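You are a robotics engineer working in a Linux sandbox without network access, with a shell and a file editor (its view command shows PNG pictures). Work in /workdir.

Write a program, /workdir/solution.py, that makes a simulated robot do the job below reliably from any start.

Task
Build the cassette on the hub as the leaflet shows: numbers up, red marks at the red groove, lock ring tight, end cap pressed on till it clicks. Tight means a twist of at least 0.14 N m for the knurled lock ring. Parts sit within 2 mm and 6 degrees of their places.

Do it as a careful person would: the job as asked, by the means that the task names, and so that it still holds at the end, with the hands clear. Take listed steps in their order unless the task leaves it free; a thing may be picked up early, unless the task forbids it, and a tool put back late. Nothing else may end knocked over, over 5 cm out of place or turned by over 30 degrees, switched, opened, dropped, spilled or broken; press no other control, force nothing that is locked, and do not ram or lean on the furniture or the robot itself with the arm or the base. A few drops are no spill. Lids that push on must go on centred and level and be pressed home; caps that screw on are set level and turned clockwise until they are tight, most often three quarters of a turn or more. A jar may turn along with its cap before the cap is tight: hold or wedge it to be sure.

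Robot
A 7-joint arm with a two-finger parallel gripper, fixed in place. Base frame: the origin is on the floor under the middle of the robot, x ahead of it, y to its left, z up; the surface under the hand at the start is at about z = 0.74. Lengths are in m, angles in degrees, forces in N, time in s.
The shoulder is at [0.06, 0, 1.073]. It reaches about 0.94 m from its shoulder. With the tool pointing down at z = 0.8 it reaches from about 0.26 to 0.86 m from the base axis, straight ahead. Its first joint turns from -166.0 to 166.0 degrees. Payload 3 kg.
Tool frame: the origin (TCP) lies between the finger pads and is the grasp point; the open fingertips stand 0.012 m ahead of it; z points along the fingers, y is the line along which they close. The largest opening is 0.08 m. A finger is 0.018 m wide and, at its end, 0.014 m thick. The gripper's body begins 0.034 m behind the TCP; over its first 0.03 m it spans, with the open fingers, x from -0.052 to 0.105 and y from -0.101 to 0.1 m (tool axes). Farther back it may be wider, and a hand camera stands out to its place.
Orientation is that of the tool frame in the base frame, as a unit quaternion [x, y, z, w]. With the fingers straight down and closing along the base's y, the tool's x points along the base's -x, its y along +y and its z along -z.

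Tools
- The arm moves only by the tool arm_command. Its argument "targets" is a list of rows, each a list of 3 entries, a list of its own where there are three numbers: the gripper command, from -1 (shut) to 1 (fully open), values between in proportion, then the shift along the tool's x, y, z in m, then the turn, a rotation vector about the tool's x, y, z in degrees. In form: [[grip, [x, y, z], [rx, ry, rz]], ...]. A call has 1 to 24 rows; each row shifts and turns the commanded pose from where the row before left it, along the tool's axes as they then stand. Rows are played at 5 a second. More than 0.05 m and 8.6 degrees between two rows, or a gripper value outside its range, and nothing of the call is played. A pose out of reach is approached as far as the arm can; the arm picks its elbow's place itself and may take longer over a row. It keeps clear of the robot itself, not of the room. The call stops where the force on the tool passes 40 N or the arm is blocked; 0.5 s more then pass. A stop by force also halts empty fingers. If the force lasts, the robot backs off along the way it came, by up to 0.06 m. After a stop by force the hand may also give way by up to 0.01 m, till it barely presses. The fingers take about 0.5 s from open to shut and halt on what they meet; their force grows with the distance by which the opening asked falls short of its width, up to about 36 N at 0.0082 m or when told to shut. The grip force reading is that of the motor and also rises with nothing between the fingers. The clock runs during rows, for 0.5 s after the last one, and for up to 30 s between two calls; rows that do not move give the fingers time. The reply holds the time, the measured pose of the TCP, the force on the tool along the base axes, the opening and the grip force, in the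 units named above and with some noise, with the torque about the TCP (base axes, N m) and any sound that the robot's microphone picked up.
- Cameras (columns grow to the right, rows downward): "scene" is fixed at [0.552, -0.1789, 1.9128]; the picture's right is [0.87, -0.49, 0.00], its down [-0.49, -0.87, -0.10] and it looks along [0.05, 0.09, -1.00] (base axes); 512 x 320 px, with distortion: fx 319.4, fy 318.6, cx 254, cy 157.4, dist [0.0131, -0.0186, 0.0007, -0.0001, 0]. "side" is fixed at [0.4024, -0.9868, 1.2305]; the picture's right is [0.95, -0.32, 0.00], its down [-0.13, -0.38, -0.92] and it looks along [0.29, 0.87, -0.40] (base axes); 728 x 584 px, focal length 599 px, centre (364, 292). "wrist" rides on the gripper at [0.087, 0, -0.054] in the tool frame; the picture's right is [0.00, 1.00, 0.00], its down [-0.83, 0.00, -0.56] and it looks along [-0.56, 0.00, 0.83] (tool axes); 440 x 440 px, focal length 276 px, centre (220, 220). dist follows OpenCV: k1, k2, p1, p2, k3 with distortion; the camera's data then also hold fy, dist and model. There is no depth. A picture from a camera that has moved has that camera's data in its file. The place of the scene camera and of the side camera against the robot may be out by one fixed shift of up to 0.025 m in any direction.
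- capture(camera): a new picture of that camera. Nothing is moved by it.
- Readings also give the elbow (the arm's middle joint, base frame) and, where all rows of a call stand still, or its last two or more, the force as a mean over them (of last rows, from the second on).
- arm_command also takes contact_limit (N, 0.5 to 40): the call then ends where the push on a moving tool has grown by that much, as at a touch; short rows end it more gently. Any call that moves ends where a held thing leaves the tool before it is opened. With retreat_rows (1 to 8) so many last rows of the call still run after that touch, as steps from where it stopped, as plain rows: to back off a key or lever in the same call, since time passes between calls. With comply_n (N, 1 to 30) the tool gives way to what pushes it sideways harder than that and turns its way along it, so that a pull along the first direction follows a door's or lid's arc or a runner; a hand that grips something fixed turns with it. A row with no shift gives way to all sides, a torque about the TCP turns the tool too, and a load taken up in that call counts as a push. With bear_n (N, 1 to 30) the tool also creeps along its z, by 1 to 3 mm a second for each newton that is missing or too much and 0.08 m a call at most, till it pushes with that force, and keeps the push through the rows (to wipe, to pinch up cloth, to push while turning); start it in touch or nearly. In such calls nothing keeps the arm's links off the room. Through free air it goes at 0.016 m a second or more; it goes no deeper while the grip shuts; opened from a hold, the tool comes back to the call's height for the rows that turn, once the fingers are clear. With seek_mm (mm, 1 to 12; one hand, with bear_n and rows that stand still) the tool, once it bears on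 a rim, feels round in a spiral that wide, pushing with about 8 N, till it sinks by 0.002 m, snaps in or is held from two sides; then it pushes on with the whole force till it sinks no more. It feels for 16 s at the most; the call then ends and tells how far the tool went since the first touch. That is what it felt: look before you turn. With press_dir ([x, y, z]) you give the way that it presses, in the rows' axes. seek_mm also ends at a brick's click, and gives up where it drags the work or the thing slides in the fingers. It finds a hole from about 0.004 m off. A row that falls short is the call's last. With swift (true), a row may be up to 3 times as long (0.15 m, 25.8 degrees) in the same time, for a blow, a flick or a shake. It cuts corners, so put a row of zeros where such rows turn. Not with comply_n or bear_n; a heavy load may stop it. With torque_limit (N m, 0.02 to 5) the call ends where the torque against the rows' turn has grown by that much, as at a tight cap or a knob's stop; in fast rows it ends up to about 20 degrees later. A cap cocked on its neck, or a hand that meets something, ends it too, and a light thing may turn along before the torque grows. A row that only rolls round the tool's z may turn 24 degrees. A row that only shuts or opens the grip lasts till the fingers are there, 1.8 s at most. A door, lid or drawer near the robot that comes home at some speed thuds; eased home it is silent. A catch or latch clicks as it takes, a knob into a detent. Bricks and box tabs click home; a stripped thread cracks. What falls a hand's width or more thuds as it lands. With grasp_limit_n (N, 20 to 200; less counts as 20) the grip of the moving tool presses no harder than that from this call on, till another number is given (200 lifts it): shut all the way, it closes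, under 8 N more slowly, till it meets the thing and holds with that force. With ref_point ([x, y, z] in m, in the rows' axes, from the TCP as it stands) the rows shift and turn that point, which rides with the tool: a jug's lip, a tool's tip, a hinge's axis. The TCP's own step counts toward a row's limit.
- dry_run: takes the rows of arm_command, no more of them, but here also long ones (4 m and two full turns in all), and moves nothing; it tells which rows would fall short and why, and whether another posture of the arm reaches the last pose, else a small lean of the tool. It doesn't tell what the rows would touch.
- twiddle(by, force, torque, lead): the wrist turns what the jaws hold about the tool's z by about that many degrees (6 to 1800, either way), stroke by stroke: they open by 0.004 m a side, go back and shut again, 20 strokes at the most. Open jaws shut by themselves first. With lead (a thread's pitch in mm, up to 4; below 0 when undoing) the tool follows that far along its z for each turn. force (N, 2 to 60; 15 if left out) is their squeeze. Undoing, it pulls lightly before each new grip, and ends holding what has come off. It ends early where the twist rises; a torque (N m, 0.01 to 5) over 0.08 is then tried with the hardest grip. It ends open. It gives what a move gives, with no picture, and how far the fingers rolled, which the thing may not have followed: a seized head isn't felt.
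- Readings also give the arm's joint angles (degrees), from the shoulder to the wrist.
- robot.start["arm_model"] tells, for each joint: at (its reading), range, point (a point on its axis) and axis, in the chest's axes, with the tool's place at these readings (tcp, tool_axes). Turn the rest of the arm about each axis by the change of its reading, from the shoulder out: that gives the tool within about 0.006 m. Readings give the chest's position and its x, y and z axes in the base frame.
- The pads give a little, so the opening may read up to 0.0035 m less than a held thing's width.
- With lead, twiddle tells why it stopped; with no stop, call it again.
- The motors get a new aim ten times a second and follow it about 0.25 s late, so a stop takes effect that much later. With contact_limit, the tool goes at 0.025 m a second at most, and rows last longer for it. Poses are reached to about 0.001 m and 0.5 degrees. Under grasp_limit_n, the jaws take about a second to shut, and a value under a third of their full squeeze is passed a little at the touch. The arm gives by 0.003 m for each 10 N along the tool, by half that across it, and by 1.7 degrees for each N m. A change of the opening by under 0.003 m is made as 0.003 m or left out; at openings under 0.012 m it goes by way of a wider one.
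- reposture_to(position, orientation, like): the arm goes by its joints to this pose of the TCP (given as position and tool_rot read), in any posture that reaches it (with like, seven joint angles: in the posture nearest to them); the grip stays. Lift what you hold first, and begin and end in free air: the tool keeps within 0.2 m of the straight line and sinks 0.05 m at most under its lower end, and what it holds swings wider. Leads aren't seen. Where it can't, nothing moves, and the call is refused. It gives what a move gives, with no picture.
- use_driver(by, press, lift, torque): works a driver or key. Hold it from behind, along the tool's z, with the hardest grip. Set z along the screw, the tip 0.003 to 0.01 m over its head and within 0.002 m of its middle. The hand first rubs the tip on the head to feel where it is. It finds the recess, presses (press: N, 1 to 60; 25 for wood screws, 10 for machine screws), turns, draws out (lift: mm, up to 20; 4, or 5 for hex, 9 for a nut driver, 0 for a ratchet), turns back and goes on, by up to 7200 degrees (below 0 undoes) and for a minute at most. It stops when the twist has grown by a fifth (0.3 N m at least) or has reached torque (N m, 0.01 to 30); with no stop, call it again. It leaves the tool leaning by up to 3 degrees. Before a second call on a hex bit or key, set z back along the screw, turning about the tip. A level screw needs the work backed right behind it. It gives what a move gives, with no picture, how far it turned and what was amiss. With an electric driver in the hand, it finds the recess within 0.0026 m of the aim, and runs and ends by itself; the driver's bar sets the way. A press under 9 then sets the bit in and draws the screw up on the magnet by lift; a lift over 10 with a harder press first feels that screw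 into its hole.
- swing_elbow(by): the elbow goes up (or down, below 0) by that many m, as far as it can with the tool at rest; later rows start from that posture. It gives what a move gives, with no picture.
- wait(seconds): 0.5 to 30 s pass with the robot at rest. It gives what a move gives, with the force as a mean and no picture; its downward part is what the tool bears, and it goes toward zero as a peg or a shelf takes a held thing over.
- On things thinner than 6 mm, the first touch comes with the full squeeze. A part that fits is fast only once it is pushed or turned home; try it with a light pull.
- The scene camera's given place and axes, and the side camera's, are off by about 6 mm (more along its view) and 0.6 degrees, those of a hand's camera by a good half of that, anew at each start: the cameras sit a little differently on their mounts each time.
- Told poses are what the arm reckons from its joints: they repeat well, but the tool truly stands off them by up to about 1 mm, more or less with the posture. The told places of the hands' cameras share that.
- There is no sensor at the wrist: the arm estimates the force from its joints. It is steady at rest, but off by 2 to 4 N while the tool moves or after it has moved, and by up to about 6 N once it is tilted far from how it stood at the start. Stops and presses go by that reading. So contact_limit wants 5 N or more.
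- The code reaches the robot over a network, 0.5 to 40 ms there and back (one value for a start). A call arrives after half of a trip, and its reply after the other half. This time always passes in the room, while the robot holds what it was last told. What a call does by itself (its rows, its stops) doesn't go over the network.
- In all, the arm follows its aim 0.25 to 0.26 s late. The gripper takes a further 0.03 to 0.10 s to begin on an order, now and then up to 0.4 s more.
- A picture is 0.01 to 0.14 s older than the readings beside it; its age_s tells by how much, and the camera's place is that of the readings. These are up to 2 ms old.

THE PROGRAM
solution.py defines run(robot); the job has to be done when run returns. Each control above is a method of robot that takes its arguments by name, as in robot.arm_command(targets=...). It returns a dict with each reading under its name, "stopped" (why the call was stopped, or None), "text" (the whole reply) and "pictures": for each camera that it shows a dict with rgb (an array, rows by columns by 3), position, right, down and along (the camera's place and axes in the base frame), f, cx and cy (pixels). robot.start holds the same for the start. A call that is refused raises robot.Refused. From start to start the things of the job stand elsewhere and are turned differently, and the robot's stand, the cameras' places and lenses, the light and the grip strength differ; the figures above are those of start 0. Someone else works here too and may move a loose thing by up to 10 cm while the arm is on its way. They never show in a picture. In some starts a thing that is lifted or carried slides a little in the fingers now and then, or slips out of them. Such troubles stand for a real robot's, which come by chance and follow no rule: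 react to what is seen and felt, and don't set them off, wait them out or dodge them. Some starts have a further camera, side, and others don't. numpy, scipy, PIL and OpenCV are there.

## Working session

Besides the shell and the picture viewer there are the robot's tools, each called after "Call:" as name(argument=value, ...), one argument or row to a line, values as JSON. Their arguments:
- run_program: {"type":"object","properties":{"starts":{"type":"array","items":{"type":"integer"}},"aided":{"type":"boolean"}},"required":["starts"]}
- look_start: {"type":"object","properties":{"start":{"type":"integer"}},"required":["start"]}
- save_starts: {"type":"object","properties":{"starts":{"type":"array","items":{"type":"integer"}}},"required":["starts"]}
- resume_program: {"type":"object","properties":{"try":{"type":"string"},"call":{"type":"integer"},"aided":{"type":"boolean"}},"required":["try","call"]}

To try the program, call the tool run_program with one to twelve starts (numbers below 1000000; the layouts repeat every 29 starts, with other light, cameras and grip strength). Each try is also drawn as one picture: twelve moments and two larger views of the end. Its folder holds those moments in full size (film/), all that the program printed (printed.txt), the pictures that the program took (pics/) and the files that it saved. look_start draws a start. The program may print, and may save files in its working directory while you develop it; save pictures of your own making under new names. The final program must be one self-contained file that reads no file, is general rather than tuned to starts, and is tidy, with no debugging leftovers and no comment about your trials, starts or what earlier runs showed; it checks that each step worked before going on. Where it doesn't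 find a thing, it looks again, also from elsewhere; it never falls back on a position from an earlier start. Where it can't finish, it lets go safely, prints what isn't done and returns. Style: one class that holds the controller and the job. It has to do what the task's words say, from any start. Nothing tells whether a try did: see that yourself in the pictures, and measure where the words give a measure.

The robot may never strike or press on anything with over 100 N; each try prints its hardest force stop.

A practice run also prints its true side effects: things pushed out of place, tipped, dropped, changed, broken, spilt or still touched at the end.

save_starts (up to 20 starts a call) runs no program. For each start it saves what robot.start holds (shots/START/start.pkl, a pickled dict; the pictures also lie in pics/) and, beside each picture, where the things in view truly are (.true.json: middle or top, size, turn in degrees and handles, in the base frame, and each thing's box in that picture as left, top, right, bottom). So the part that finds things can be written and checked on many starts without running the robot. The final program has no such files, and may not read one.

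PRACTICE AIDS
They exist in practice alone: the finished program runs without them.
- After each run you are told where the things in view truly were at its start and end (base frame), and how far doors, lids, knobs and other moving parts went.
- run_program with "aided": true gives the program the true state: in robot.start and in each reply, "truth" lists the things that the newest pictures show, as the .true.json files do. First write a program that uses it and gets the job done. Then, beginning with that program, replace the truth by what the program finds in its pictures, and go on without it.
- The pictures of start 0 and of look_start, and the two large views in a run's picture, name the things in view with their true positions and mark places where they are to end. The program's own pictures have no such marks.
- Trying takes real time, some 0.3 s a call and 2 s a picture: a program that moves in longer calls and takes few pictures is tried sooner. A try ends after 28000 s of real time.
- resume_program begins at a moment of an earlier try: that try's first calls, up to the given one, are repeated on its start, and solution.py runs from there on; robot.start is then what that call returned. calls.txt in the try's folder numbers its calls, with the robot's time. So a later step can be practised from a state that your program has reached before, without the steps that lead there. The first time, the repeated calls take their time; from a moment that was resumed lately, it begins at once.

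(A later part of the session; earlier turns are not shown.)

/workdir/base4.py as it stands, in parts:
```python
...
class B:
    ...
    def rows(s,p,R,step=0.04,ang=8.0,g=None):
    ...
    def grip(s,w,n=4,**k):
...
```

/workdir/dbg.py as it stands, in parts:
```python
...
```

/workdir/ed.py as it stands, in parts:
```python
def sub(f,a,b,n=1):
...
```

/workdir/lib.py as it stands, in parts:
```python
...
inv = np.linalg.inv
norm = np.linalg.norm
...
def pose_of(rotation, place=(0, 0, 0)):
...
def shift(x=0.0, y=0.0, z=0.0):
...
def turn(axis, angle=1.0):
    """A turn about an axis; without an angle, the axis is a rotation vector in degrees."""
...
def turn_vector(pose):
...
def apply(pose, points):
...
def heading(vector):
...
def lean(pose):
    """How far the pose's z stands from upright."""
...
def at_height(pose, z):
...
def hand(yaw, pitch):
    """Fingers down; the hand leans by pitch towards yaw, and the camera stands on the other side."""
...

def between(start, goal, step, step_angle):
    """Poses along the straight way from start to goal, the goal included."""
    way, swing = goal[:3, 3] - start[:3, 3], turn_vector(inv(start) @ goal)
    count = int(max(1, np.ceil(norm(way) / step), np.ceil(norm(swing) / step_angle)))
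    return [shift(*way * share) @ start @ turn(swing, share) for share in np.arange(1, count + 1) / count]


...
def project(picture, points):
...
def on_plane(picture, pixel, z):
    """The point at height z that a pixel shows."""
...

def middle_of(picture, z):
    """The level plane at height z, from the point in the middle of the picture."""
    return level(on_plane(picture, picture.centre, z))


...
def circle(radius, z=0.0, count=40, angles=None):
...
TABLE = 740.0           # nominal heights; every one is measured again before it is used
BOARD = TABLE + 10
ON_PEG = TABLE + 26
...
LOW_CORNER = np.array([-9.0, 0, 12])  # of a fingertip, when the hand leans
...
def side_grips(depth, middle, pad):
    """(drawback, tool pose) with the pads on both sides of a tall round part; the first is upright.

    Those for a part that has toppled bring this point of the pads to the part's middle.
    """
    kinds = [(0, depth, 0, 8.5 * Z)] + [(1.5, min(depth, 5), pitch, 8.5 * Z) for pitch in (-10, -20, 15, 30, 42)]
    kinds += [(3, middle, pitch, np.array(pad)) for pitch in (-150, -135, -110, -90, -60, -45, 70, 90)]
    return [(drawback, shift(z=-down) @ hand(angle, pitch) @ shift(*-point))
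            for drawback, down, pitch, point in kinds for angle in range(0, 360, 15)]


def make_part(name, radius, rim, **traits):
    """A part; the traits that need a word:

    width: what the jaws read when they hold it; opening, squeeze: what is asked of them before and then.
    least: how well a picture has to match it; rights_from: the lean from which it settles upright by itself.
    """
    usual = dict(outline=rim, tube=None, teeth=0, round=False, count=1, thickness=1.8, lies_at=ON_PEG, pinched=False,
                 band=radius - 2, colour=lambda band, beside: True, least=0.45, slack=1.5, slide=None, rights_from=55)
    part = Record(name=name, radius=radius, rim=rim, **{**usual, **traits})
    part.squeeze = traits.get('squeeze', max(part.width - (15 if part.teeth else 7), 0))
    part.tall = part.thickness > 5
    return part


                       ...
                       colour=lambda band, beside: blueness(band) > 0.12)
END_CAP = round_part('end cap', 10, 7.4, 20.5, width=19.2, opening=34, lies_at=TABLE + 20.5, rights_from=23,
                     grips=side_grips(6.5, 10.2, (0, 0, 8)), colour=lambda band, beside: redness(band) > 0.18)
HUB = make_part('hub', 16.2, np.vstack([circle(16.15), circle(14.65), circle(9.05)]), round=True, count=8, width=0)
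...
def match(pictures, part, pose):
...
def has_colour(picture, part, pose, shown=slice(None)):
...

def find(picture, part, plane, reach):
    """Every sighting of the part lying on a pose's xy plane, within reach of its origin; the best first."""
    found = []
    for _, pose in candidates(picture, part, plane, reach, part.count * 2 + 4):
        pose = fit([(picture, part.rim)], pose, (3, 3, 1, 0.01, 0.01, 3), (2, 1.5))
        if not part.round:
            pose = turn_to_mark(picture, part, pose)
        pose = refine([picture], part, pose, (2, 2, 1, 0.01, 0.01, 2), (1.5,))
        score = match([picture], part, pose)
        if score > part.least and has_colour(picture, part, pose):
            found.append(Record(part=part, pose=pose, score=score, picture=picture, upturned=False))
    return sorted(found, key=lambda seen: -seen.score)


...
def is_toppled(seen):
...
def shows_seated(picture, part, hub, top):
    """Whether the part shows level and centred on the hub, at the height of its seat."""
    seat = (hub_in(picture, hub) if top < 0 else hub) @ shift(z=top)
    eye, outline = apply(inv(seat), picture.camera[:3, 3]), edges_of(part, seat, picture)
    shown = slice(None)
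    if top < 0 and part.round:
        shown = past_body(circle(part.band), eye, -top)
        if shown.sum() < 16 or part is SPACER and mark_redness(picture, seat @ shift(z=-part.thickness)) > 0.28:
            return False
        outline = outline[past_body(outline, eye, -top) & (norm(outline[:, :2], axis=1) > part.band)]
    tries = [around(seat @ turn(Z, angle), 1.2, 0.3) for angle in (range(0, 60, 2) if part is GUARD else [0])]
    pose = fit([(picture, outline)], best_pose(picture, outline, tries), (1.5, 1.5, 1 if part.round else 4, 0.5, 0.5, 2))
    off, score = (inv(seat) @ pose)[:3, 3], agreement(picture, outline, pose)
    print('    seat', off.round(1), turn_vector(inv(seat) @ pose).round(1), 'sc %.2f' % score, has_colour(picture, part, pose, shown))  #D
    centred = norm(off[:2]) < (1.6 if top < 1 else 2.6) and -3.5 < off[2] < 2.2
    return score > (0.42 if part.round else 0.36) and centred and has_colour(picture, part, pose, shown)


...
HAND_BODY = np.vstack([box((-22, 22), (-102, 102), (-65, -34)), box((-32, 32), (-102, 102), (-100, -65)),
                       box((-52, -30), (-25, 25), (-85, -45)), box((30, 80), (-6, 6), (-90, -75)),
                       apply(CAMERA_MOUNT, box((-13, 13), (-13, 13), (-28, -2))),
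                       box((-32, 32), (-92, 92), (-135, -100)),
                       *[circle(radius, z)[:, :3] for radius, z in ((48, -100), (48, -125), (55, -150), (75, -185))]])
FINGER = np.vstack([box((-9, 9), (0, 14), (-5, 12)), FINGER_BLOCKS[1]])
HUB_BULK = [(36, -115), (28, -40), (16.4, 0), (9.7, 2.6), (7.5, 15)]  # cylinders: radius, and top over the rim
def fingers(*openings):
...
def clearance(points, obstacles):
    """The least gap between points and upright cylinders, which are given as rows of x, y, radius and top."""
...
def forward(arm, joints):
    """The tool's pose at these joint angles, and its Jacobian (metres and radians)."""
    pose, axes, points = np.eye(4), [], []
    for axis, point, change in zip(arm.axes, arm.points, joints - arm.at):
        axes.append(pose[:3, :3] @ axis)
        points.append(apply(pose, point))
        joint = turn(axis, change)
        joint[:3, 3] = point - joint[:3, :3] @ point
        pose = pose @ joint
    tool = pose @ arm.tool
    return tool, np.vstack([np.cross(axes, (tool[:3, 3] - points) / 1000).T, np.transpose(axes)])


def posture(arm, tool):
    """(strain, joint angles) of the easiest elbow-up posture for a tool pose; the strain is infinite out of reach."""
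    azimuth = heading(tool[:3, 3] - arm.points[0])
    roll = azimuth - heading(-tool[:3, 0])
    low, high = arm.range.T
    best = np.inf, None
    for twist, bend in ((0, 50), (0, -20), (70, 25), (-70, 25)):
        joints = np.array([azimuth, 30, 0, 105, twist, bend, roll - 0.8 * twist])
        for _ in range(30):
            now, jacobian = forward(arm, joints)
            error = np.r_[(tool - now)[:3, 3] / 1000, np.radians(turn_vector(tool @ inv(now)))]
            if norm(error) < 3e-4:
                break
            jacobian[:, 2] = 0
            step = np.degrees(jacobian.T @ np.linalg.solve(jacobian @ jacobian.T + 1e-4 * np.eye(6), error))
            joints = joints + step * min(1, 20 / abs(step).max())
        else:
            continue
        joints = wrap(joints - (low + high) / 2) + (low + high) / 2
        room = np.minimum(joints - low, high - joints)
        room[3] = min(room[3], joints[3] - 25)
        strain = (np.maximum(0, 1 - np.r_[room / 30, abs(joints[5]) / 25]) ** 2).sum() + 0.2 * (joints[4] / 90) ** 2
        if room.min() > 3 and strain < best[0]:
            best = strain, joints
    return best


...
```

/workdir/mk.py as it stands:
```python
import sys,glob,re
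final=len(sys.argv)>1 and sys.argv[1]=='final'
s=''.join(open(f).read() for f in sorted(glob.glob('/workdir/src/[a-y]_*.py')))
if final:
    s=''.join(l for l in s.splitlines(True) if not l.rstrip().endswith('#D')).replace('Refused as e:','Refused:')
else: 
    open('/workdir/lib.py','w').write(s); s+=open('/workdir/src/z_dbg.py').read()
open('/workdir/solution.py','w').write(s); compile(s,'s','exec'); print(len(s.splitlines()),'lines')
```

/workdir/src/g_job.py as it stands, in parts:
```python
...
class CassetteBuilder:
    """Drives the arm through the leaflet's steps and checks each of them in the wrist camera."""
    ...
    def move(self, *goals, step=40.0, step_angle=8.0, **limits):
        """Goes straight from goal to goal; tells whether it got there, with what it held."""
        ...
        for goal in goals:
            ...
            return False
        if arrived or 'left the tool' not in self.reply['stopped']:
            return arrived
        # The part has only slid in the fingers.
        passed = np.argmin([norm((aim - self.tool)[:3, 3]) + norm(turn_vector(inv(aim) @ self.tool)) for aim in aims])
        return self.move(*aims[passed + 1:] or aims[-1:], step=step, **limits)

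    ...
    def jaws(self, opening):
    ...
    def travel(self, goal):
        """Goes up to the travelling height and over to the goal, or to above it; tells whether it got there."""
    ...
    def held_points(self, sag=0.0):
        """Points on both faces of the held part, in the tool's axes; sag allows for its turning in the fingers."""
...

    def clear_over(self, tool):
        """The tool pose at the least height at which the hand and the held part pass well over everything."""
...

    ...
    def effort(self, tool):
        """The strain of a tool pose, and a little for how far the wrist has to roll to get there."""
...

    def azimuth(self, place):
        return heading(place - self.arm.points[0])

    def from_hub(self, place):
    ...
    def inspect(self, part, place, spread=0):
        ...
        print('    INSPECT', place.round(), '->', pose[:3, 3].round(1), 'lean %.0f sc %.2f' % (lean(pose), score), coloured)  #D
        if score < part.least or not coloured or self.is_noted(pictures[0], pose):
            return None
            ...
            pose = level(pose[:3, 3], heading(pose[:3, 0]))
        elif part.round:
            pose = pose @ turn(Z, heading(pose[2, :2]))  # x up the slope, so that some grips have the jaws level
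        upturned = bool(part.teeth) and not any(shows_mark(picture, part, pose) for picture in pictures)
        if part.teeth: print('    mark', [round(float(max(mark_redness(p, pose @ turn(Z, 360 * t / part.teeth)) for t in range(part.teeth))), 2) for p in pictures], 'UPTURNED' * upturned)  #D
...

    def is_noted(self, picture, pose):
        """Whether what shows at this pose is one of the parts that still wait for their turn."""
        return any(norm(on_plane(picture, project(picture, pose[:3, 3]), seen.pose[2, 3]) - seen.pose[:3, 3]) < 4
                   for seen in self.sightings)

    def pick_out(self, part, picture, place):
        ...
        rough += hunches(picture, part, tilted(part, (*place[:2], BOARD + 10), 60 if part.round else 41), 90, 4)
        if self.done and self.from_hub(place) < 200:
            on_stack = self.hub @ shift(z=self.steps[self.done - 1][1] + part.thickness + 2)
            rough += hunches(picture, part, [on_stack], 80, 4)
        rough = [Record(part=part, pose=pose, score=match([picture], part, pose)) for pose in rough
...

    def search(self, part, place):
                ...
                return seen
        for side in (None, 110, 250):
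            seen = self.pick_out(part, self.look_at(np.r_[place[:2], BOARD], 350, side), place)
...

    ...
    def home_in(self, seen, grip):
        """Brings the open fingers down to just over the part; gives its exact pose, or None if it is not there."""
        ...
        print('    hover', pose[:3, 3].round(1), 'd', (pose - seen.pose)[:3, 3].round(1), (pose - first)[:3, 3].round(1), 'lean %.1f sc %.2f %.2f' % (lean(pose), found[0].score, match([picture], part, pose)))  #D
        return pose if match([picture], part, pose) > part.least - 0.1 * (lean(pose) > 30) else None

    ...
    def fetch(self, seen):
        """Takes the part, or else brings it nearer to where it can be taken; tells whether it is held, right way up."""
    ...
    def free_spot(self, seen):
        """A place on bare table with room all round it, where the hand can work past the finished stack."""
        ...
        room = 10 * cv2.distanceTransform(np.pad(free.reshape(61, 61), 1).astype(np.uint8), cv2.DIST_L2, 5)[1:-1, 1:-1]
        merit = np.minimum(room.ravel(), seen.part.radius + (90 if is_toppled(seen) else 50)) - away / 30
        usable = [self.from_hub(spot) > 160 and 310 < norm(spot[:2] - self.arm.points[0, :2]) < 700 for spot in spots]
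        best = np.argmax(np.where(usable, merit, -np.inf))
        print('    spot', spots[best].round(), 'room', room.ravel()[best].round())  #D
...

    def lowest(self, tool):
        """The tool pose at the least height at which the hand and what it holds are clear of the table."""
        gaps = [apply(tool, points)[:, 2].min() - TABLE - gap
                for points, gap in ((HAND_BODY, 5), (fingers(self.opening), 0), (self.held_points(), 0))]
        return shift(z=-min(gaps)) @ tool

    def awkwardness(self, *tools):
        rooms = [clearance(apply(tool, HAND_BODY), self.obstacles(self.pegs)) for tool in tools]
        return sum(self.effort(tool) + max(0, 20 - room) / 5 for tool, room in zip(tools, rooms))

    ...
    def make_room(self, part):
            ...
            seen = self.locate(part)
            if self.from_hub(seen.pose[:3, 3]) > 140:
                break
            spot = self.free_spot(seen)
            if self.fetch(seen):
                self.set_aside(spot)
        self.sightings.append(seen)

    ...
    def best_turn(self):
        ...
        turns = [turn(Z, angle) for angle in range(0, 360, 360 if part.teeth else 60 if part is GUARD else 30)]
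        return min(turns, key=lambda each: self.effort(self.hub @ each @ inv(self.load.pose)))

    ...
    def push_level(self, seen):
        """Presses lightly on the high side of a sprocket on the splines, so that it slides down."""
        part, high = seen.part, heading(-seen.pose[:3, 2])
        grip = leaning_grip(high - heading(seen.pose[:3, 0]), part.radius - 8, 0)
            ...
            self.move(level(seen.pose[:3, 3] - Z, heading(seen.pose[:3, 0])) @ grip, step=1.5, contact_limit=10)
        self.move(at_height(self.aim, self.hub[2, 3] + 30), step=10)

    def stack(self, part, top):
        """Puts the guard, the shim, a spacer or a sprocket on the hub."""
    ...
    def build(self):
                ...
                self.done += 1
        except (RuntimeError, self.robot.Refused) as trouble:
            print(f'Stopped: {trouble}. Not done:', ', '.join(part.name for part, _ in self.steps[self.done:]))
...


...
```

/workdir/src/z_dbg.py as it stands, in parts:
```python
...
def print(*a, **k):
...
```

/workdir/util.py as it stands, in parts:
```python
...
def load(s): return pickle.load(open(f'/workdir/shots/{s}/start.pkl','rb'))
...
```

```bash
cd /workdir && cp -r src src_044 && cat > e4.py <<'EOF'
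from ed import *
# forearm
sub('f_arm','''FINGER = np.vstack(''','''FOREARM = np.vstack([circle(46, z, 12)[:, :3] - X * back for z in range(-55, 126, 20) for back in (0, 45, 90)])
FINGER = np.vstack(''')
sub('f_arm','''    """The tool's pose at these joint angles, and its Jacobian (metres and radians)."""''','''    """The tool's pose at these joint angles, with each joint's axis and a point on it."""''')
sub('f_arm','''    tool = pose @ arm.tool
    return tool, np.vstack([np.cross(axes, (tool[:3, 3] - points) / 1000).T, np.transpose(axes)])
''','''    return pose @ arm.tool, np.array(axes), np.array(points)


def forearm(arm, joints):
    """Points on the wrist's end of the forearm, which bulges along the sixth joint's axis."""
    _, axes, points = forward(arm, joints)
    return apply(pose_of(np.transpose([axes[4], np.cross(axes[5], axes[4]), axes[5]]), points[4]), FOREARM)
''')
sub('f_arm','''            now, jacobian = forward(arm, joints)
''','''            now, axes, points = forward(arm, joints)
''')
sub('f_arm','''            jacobian[:, 2] = 0
''','''            jacobian = np.vstack([np.cross(axes, (now[:3, 3] - points) / 1000).T, axes.T])
            jacobian[:, 2] = 0
''')
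sub('a_geo','''def between(start''','''def gap(pose, other):
    """How far two poses are apart: millimetres plus degrees."""
    return norm((pose - other)[:3, 3]) + norm(turn_vector(inv(pose) @ other))


def between(start''')
sub('g_job','''        if arrived or 'left the tool' not in self.reply['stopped']:
            return arrived
        # The part has only slid in the fingers.
        passed = np.argmin([norm((aim - self.tool)[:3, 3]) + norm(turn_vector(inv(aim) @ self.tool)) for aim in aims])
''','''        if arrived and gap(self.aim, self.tool) > 18:  # a joint is at its limit
            print('    SHORT', np.round(self.reply['joint angles']), self.reply['text'][:300])  #D
            self.aim = self.tool
            return False
        if arrived or 'left the tool' not in self.reply['stopped']:
            return arrived
        # The part has only slid in the fingers.
        passed = np.argmin([gap(aim, self.tool) for aim in aims])
''')
between('g_job','    def clear_over(self, tool):','    def azimuth(self, place):','''    def clear_over(self, tool, *more):
        """The tool pose at the least height at which the hand, its load and more points pass well over everything."""
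        points = np.vstack([apply(tool, np.vstack([HAND_BODY, fingers(self.opening), self.held_points(0.15)])), *more])
        obstacles = np.vstack([self.obstacles([]), (0, 0, np.inf, ON_PEG + 2)])
        over = norm(points[:, None, :2] - obstacles[:, :2], axis=2) < obstacles[:, 2] + 15
        return shift(z=(obstacles[:, 3] + 12 - points[:, 2:])[over].max()) @ tool

    def carry(self, goal):
        """Takes the held part to the goal, no higher than it has to go, so that it cannot fall far."""
        start, end = np.array(self.reply['joint angles']), posture(self.arm, goal)[1]
        if end is None:
            return False
        postures = np.linspace(start, end, 1 + int(max(len(between(self.aim, goal, 9, 2)), *abs(end - start) / 2)))
        way = [self.aim, *(forward(self.arm, joints)[0] for joints in postures[1:-1]), goal]
        heights = maximum_filter1d([self.clear_over(tool, forearm(self.arm, joints))[2, 3]
                                    for tool, joints in zip(way, postures)], 9)
        path = [at_height(way[i], heights[i]) for i in (*range(0, len(way) - 1, 4), -1)]
        if self.move(*path, goal, step=48, step_angle=8.4):
            return True
        if self.load: print('    CARRY stopped', np.round(self.reply['joint angles']))  #D
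        return bool(self.load) and self.travel(goal) and self.move(goal, step=20)

    def strain(self, tool, roll=0.0):
        """How near a tool pose brings the joints to their limits and the forearm to the hub.

        roll is the weight of each degree that the last joint has to turn to get there.
        """
        strain, joints = posture(self.arm, tool)
        if joints is None or self.hub is None:
            return strain
        room = clearance(forearm(self.arm, joints), self.obstacles([]))
        strain += 6 * max(0, 1 - room / 40) ** 2 if room > 12 else np.inf
        return strain + roll * abs(joints[6] - self.reply['joint angles'][6])

''')
sub('g_job','self.effort(self.hub @ each @ inv(self.load.pose))','self.strain(self.hub @ each @ inv(self.load.pose), 0.003)')
sub('g_job','return sum(self.effort(tool) +','return sum(self.strain(tool, 0.003) +')
sub('g_job','''        gaps = [apply(tool, points)[:, 2].min() - TABLE - gap
                for points, gap in ((HAND_BODY, 5), (fingers(self.opening), 0), (self.held_points(), 0))]
        return shift(z=-min(gaps)) @ tool''','''        heights = [apply(tool, points)[:, 2].min() - margin
                   for points, margin in ((HAND_BODY, 5), (fingers(self.opening), 0), (self.held_points(), 0))]
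        return shift(z=TABLE - min(heights)) @ tool''')
# righting
sub('d_parts','rights_from=55','rights_from=76')
sub('d_parts','rights_from=23','rights_from=3')
sub('d_parts','side_grips(6.5, 10.2, (0, 0, 8))','side_grips(6.5, 10.2, (-3, 0, 9))')
sub('d_parts','(-150, -135, -110,','(-150, -133, -110,')
sub('g_job','''            if self.from_hub(seen.pose[:3, 3]) > 140:
                break
            spot = self.free_spot(seen)
            if self.fetch(seen):
''','''            if self.from_hub(seen.pose[:3, 3]) > 140 and not is_toppled(seen):
                break
            spot = None if is_toppled(seen) else self.free_spot(seen)
            if self.fetch(seen):
''')
sub('g_job','''        merit = np.minimum(room.ravel(), seen.part.radius + (90 if is_toppled(seen) else 50)) - away / 30
        usable = [self.from_hub(spot) > 160 and 310 < norm(spot[:2] - self.arm.points[0, :2]) < 700 for spot in spots]
''','''        margin, nearest = (90, 190) if is_toppled(seen) else (50, 160)
        merit = np.minimum(room.ravel(), seen.part.radius + margin) - away / 30
        usable = [self.from_hub(spot) > nearest and 310 < norm((spot - self.arm.points[0])[:2]) < 700 for spot in spots]
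''')
between('g_job','''        part, high = seen.part, heading(-seen.pose[:3, 2])''','''        self.move(at_height(self.aim, self.hub[2, 3] + 30), step=10)

    def stack''','''        high = heading(-seen.pose[:3, 2])
        point = apply(seen.pose @ turn(Z, high - heading(seen.pose[:3, 0])), (seen.part.radius - 8, 0, 0))
        tool = min((shift(*point) @ hand(high + yaw, 20) @ shift(*-LOW_CORNER) for yaw in range(-90, 91, 30)),
                   key=self.strain)
        self.jaws(0)
        print('    PUSH', seen.pose[:3, 3].round(1), lean(seen.pose))  #D
        if self.travel(tool) and self.move(shift(z=8) @ tool, step=20):
            self.move(at_height(tool, tool[2, 3] - point[2] + seen.pose[2, 3] - 1), step=1.5, contact_limit=10)
''')
# dim light near the table
sub('e_find','''def find(picture, part, plane, reach):''','''def is_match(score, part, pose):
    """Whether a score is good enough; less will do down on the table, where the hub casts its shadow."""
    return score > part.least - 0.08 * (pose[2, 3] < BOARD + 6 or lean(pose) > 30 and pose[2, 3] < ON_PEG)


def find(picture, part, plane, reach):''')
sub('e_find','if score > part.least and has_colour(picture, part, pose):','if is_match(score, part, pose) and has_colour(picture, part, pose):')
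sub('g_job','if score < part.least or not coloured or','if not (is_match(score, part, pose) and coloured) or')
sub('g_job','return pose if match([picture], part, pose) > part.least - 0.1 * (lean(pose) > 30) else None','return pose if is_match(match([picture], part, pose), part, pose) else None')
sub('g_job','''        if self.done and self.from_hub(place) < 200:
''','''        if self.done and self.from_hub(place) < 200:
            rough = [pose for pose in rough if self.from_hub(in_line(picture, pose, self.hub[2, 3] - 38)) > 58]
''')
sub('g_job','''        return any(norm(on_plane(picture, project(picture, pose[:3, 3]), seen.pose[2, 3]) - seen.pose[:3, 3]) < 4
                   for seen in self.sightings)''','''        return any(norm(in_line(picture, pose, seen.pose[2, 3]) - seen.pose[:3, 3]) < 4 for seen in self.sightings)''')
sub('b_pic','''def middle_of(picture, z):''','''def in_line(picture, pose, z):
    """The point at height z on the line of sight to a pose."""
    return on_plane(picture, project(picture, pose[:3, 3]), z)


def middle_of(picture, z):''')
sub('g_job','for side in (None, 110, 250):','for side in (None, 100, 260, 180, 0):')
sub('e_find','(0.42 if part.round else 0.36)','(0.42 if part.round else 0.31)')
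sub('g_job','''        if part.round:
            pose = pose @ turn(Z, heading(grip[:3, 1]) - 90)
        expected''','''        if lean(grip @ turn(X, 180)) < 5 and not part.tall:
            self.move(shift(z=0.2) @ self.tool)  # or the fingertips scrape as they close
        if part.round:
            pose = pose @ turn(Z, heading(grip[:3, 1]) - 90)
        expected''')
sub('g_job','except (RuntimeError, self.robot.Refused) as trouble:','except Exception as trouble:')
EOF
cat ed.py; python3 e4.py && python3 mk.py && cat > t7.py <<'EOF'
from dbg import *
class R: start=load(0)
b=CassetteBuilder(R); rows=[]
for f in sorted(glob.glob('runs/04[4]*/c*home_in.pkl')+glob.glob('runs/036*/c*home_in.pkl')):
    d=pickle.load(open(f,'rb'))
    if 'joints' not in d: continue
    b.hub=d['hub']; b.done=int(f.split('/')[-1].split('_')[1])
    rows.append((clearance(forearm(b.arm,np.array(d['joints'])),b.obstacles([])),f[5:25],d['tool'][2,3].round()))
for r in sorted(rows,key=lambda r:r[0])[:22]: print('%.0f'%r[0],*r[1:])
EOF
python3 t7.py
```

```text
def sub(f,a,b,n=1):
    p='/workdir/src/'+f.removeprefix('src/').removesuffix('.py')+'.py'; s=open(p).read(); assert s.count(a)>=1,(f,a[:60]); assert n!=1 or s.count(a)==1,('many',a[:60]); open(p,'w').write(s.replace(a,b))
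def between(f,a,b,new):
    p='/workdir/src/'+f.removeprefix('src/').removesuffix('.py')+'.py'; s=open(p).read(); i=s.index(a); j=s.index(b,i+1) if b else len(s); open(p,'w').write(s[:i]+new+s[j:])
1604 lines
-5 036_start108/c156_13 763.0
-4 036_start108/c137_13 762.0
-3 036_start108/c147_13 763.0
-2 044_start120/c047_02 804.0
-1 036_start108/c161_13 764.0
-0 044_start120/c046_02 805.0
1 044_start119/c050_02 785.0
6 036_start102/c033_02 786.0
7 044_start119/c049_02 802.0
7 036_start108/c132_13 764.0
7 036_start108/c155_13 785.0
9 044_start117/c041_02 786.0
10 036_start108/c146_13 786.0
11 036_start108/c160_13 788.0
12 036_start108/c136_13 787.0
13 044_start117/c040_02 804.0
14 036_start100/c073_06 785.0
14 036_start102/c032_02 809.0
15 044_start115/c040_02 787.0
17 044_start123/c037_02 785.0
18 044_start122/c044_02 785.0
19 044_start121/c079_06 786.0
```

```bash
cd /workdir && ls && wc -l src/*.py solution.py && cat smoke.py
```

```text
an1.py
an2.py
an3.py
an4.py
ba0.py
ba1.py
ba2.py
base.py
base2.py
base3.py
base4.py
cal0.npy
cal0_0.npy
cal0_1.npy
cases.txt
dbg.py
drops.py
e1.py
e2.py
e3.py
e4.py
ed.py
ev.py
ev1.py
exp1.txt
exp2.txt
fing.py
fing2.py
fit0.py
hub0.py
hub1.py
ik1.py
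inj.sh
lg.sh
lib.py
m_.py
mk.py
pics
res.py
runs
shots
smoke.py
solution.py
src
src_036
src_043
src_044
st.py
start0
sv.py
t.py
t1.py
t2.py
t3.py
t4.py
t5.py
t6.py
t7.py
tmp
tv1.py
tv2.py
tv3.py
tv4.py
util.py
vw.py
    85 src/a_geo.py
   143 src/b_pic.py
   103 src/c_out.py
   126 src/d_parts.py
   229 src/e_find.py
    73 src/f_arm.py
   827 src/g_job.py
    18 src/z_dbg.py
  1604 solution.py
  3208 total
import sys,time,traceback
from dbg import *
import lib
run=sys.argv[1]; start=int(run.split('start')[1])
class Refused(Exception): pass
class Fake:
    Refused=Refused
    def __init__(s):
        s.start=load(start%29); s.tool=pose_of(Rotation.from_quat(s.start['tool_rot']).as_matrix(),1000*np.array(s.start['position'])); s.op=80; s.width=0; s.calls=0; s.rows=0; s.maxz=0; s.j=s.start['joint angles']
    def rep(s,stopped=None):
        return {'position':(s.tool[:3,3]/1000).tolist(),'tool_rot':Rotation.from_matrix(s.tool[:3,:3]).as_quat().tolist(),'opening':s.op/1000,'stopped':stopped,'ft_force':[0,0,0],'finger_force':0,'joint angles':s.j,'clock':s.rows*0.2}
    def arm_command(s,targets,**k):
        assert 1<=len(targets)<=24; s.calls+=1
        for g,w,r in targets:
            assert norm(w)<=0.05 and norm(r)<=8.6,(w,r); s.rows+=1
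            s.tool=s.tool@shift(*1000*np.array(w))@turn(r); a=(g+1)*40
            s.op=max(a,s.width)
        return s.rep()
    def reposture_to(s,position,orientation,like):
        s.tool=pose_of(Rotation.from_quat(orientation).as_matrix(),1000*np.array(position)); s.j=like; s.rows+=8; return s.rep()
    def capture(s,camera): return {'pictures':{'wrist':P0.d['shot']}}
    def twiddle(s,**k): s.op=50; return s.rep('torque asked')
P0=pic(run,1)
R=Fake(); b=CassetteBuilder(R); d=pic(run,12).d; b.hub=d['hub']; b.mount=d['mount']
ps=[pic(run,k) for k in range(3)]; ps=[make_picture(p.d['shot'],p.tool,p.opening,b.mount) for p in ps]
b.table_hue=np.median([hue_of(p.tones[:300]) for p in ps],(0,1,2)); b.take_stock(ps)
def home_in(seen,grip):
    b.travel(seen.pose@grip); b.move(shift(z=15)@seen.pose@grip); R.width=seen.part.width; return seen.pose
b.home_in=home_in; b.in_hand=lambda p: bool(b.load); lib.hub_in=lambda p,h,*a,**k:h; b.is_seated=lambda *a,**k: True
b.search=lambda part,place: Record(part=part,pose=level(np.r_[place[:2],part.lies_at]),score=1,picture=ps[1],upturned=False)
b.look_at=lambda *a: ps[1]
lib.best_pose=lambda p,o,poses: np.reshape(poses,(-1,4,4))[len(np.reshape(poses,(-1,4,4)))//2]; lib.fit=lambda v,pose,*a,**k:pose
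_c=b.carry
def carry(goal):
    t=time.time(); r0=R.rows; a=b.aim; r=_c(goal)
    way=between(a,goal,30,6); st=[b.strain(b_) for b_ in [at_height(w,max(w[2,3],900)) for w in way]]
    print('   carry rows',R.rows-r0,'turn %.0f'%norm(turn_vector(inv(a)@goal)),'dist %.0f'%norm((a-goal)[:3,3]),'t %.1f'%(time.time()-t),'max strain %.1f'%max(st), 'j7',[int(posture(b.arm,w)[1][6]) if posture(b.arm,w)[1] is not None else None for w in way[::3]]); return r
b.carry=carry
_ph=b.push_home
def ph(axis,top): _ph(axis,top); return True
b.push_home=ph
b.get_bearings=lambda: None
if len(sys.argv)<3:
    b.build(); print(R.calls,R.rows)
else:
    sl=list(b.sightings)
    def trial(part,pose,upturned=False,done=None):
        b.done=[p for p,_ in b.steps].index(part) if done is None else done
        want=[p for p,_ in b.steps[b.done+1:]]
        b.sightings=[s for s in sl if s.part in want and norm(s.pose[:2,3]-pose[:2,3])>40]
        b.load=None; R.width=0; b.begin(SPACER); t=time.time()
        print('==',part.name,pose[:3,3].round(),'lean',round(lean(pose)),upturned)
        seen=Record(part=part,pose=pose,score=1,picture=ps[1],upturned=upturned)
        try: print('   ->',b.fetch(seen),'%.1fs'%(time.time()-t))
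        except Exception: traceback.print_exc()
    h=b.hub[:3,3]*[1,1,0]
    for part in (LOCK_RING,END_CAP):
        for at in (np.array([400,0,0]),h+[-60,10,0],h+[10,70,0],h+[60,0,0]):
            base=TABLE if at[0]==400 else TABLE+8
            trial(part,level(at+Z*(base+part.thickness)))
            trial(part,level(at+Z*(base+part.radius),40)@turn(Y,90)@shift(z=part.thickness/2))
            if part is LOCK_RING: trial(part,level(at+Z*(base),40)@turn(Y,180)@turn(Z,0))
    for part in (SPACER,SPROCKETS[3],SPROCKETS[5],SPROCKETS[7],SPROCKETS[8]):
        for at in (np.array([400,0,0]),h+[-75,10,0],h+[75,0,0]):
            base=TABLE if at[0]==400 else TABLE+8
            trial(part,level(at+Z*(base+part.thickness),33))
            if part.teeth: trial(part,level(at+Z*(base+part.thickness),33),True)
```

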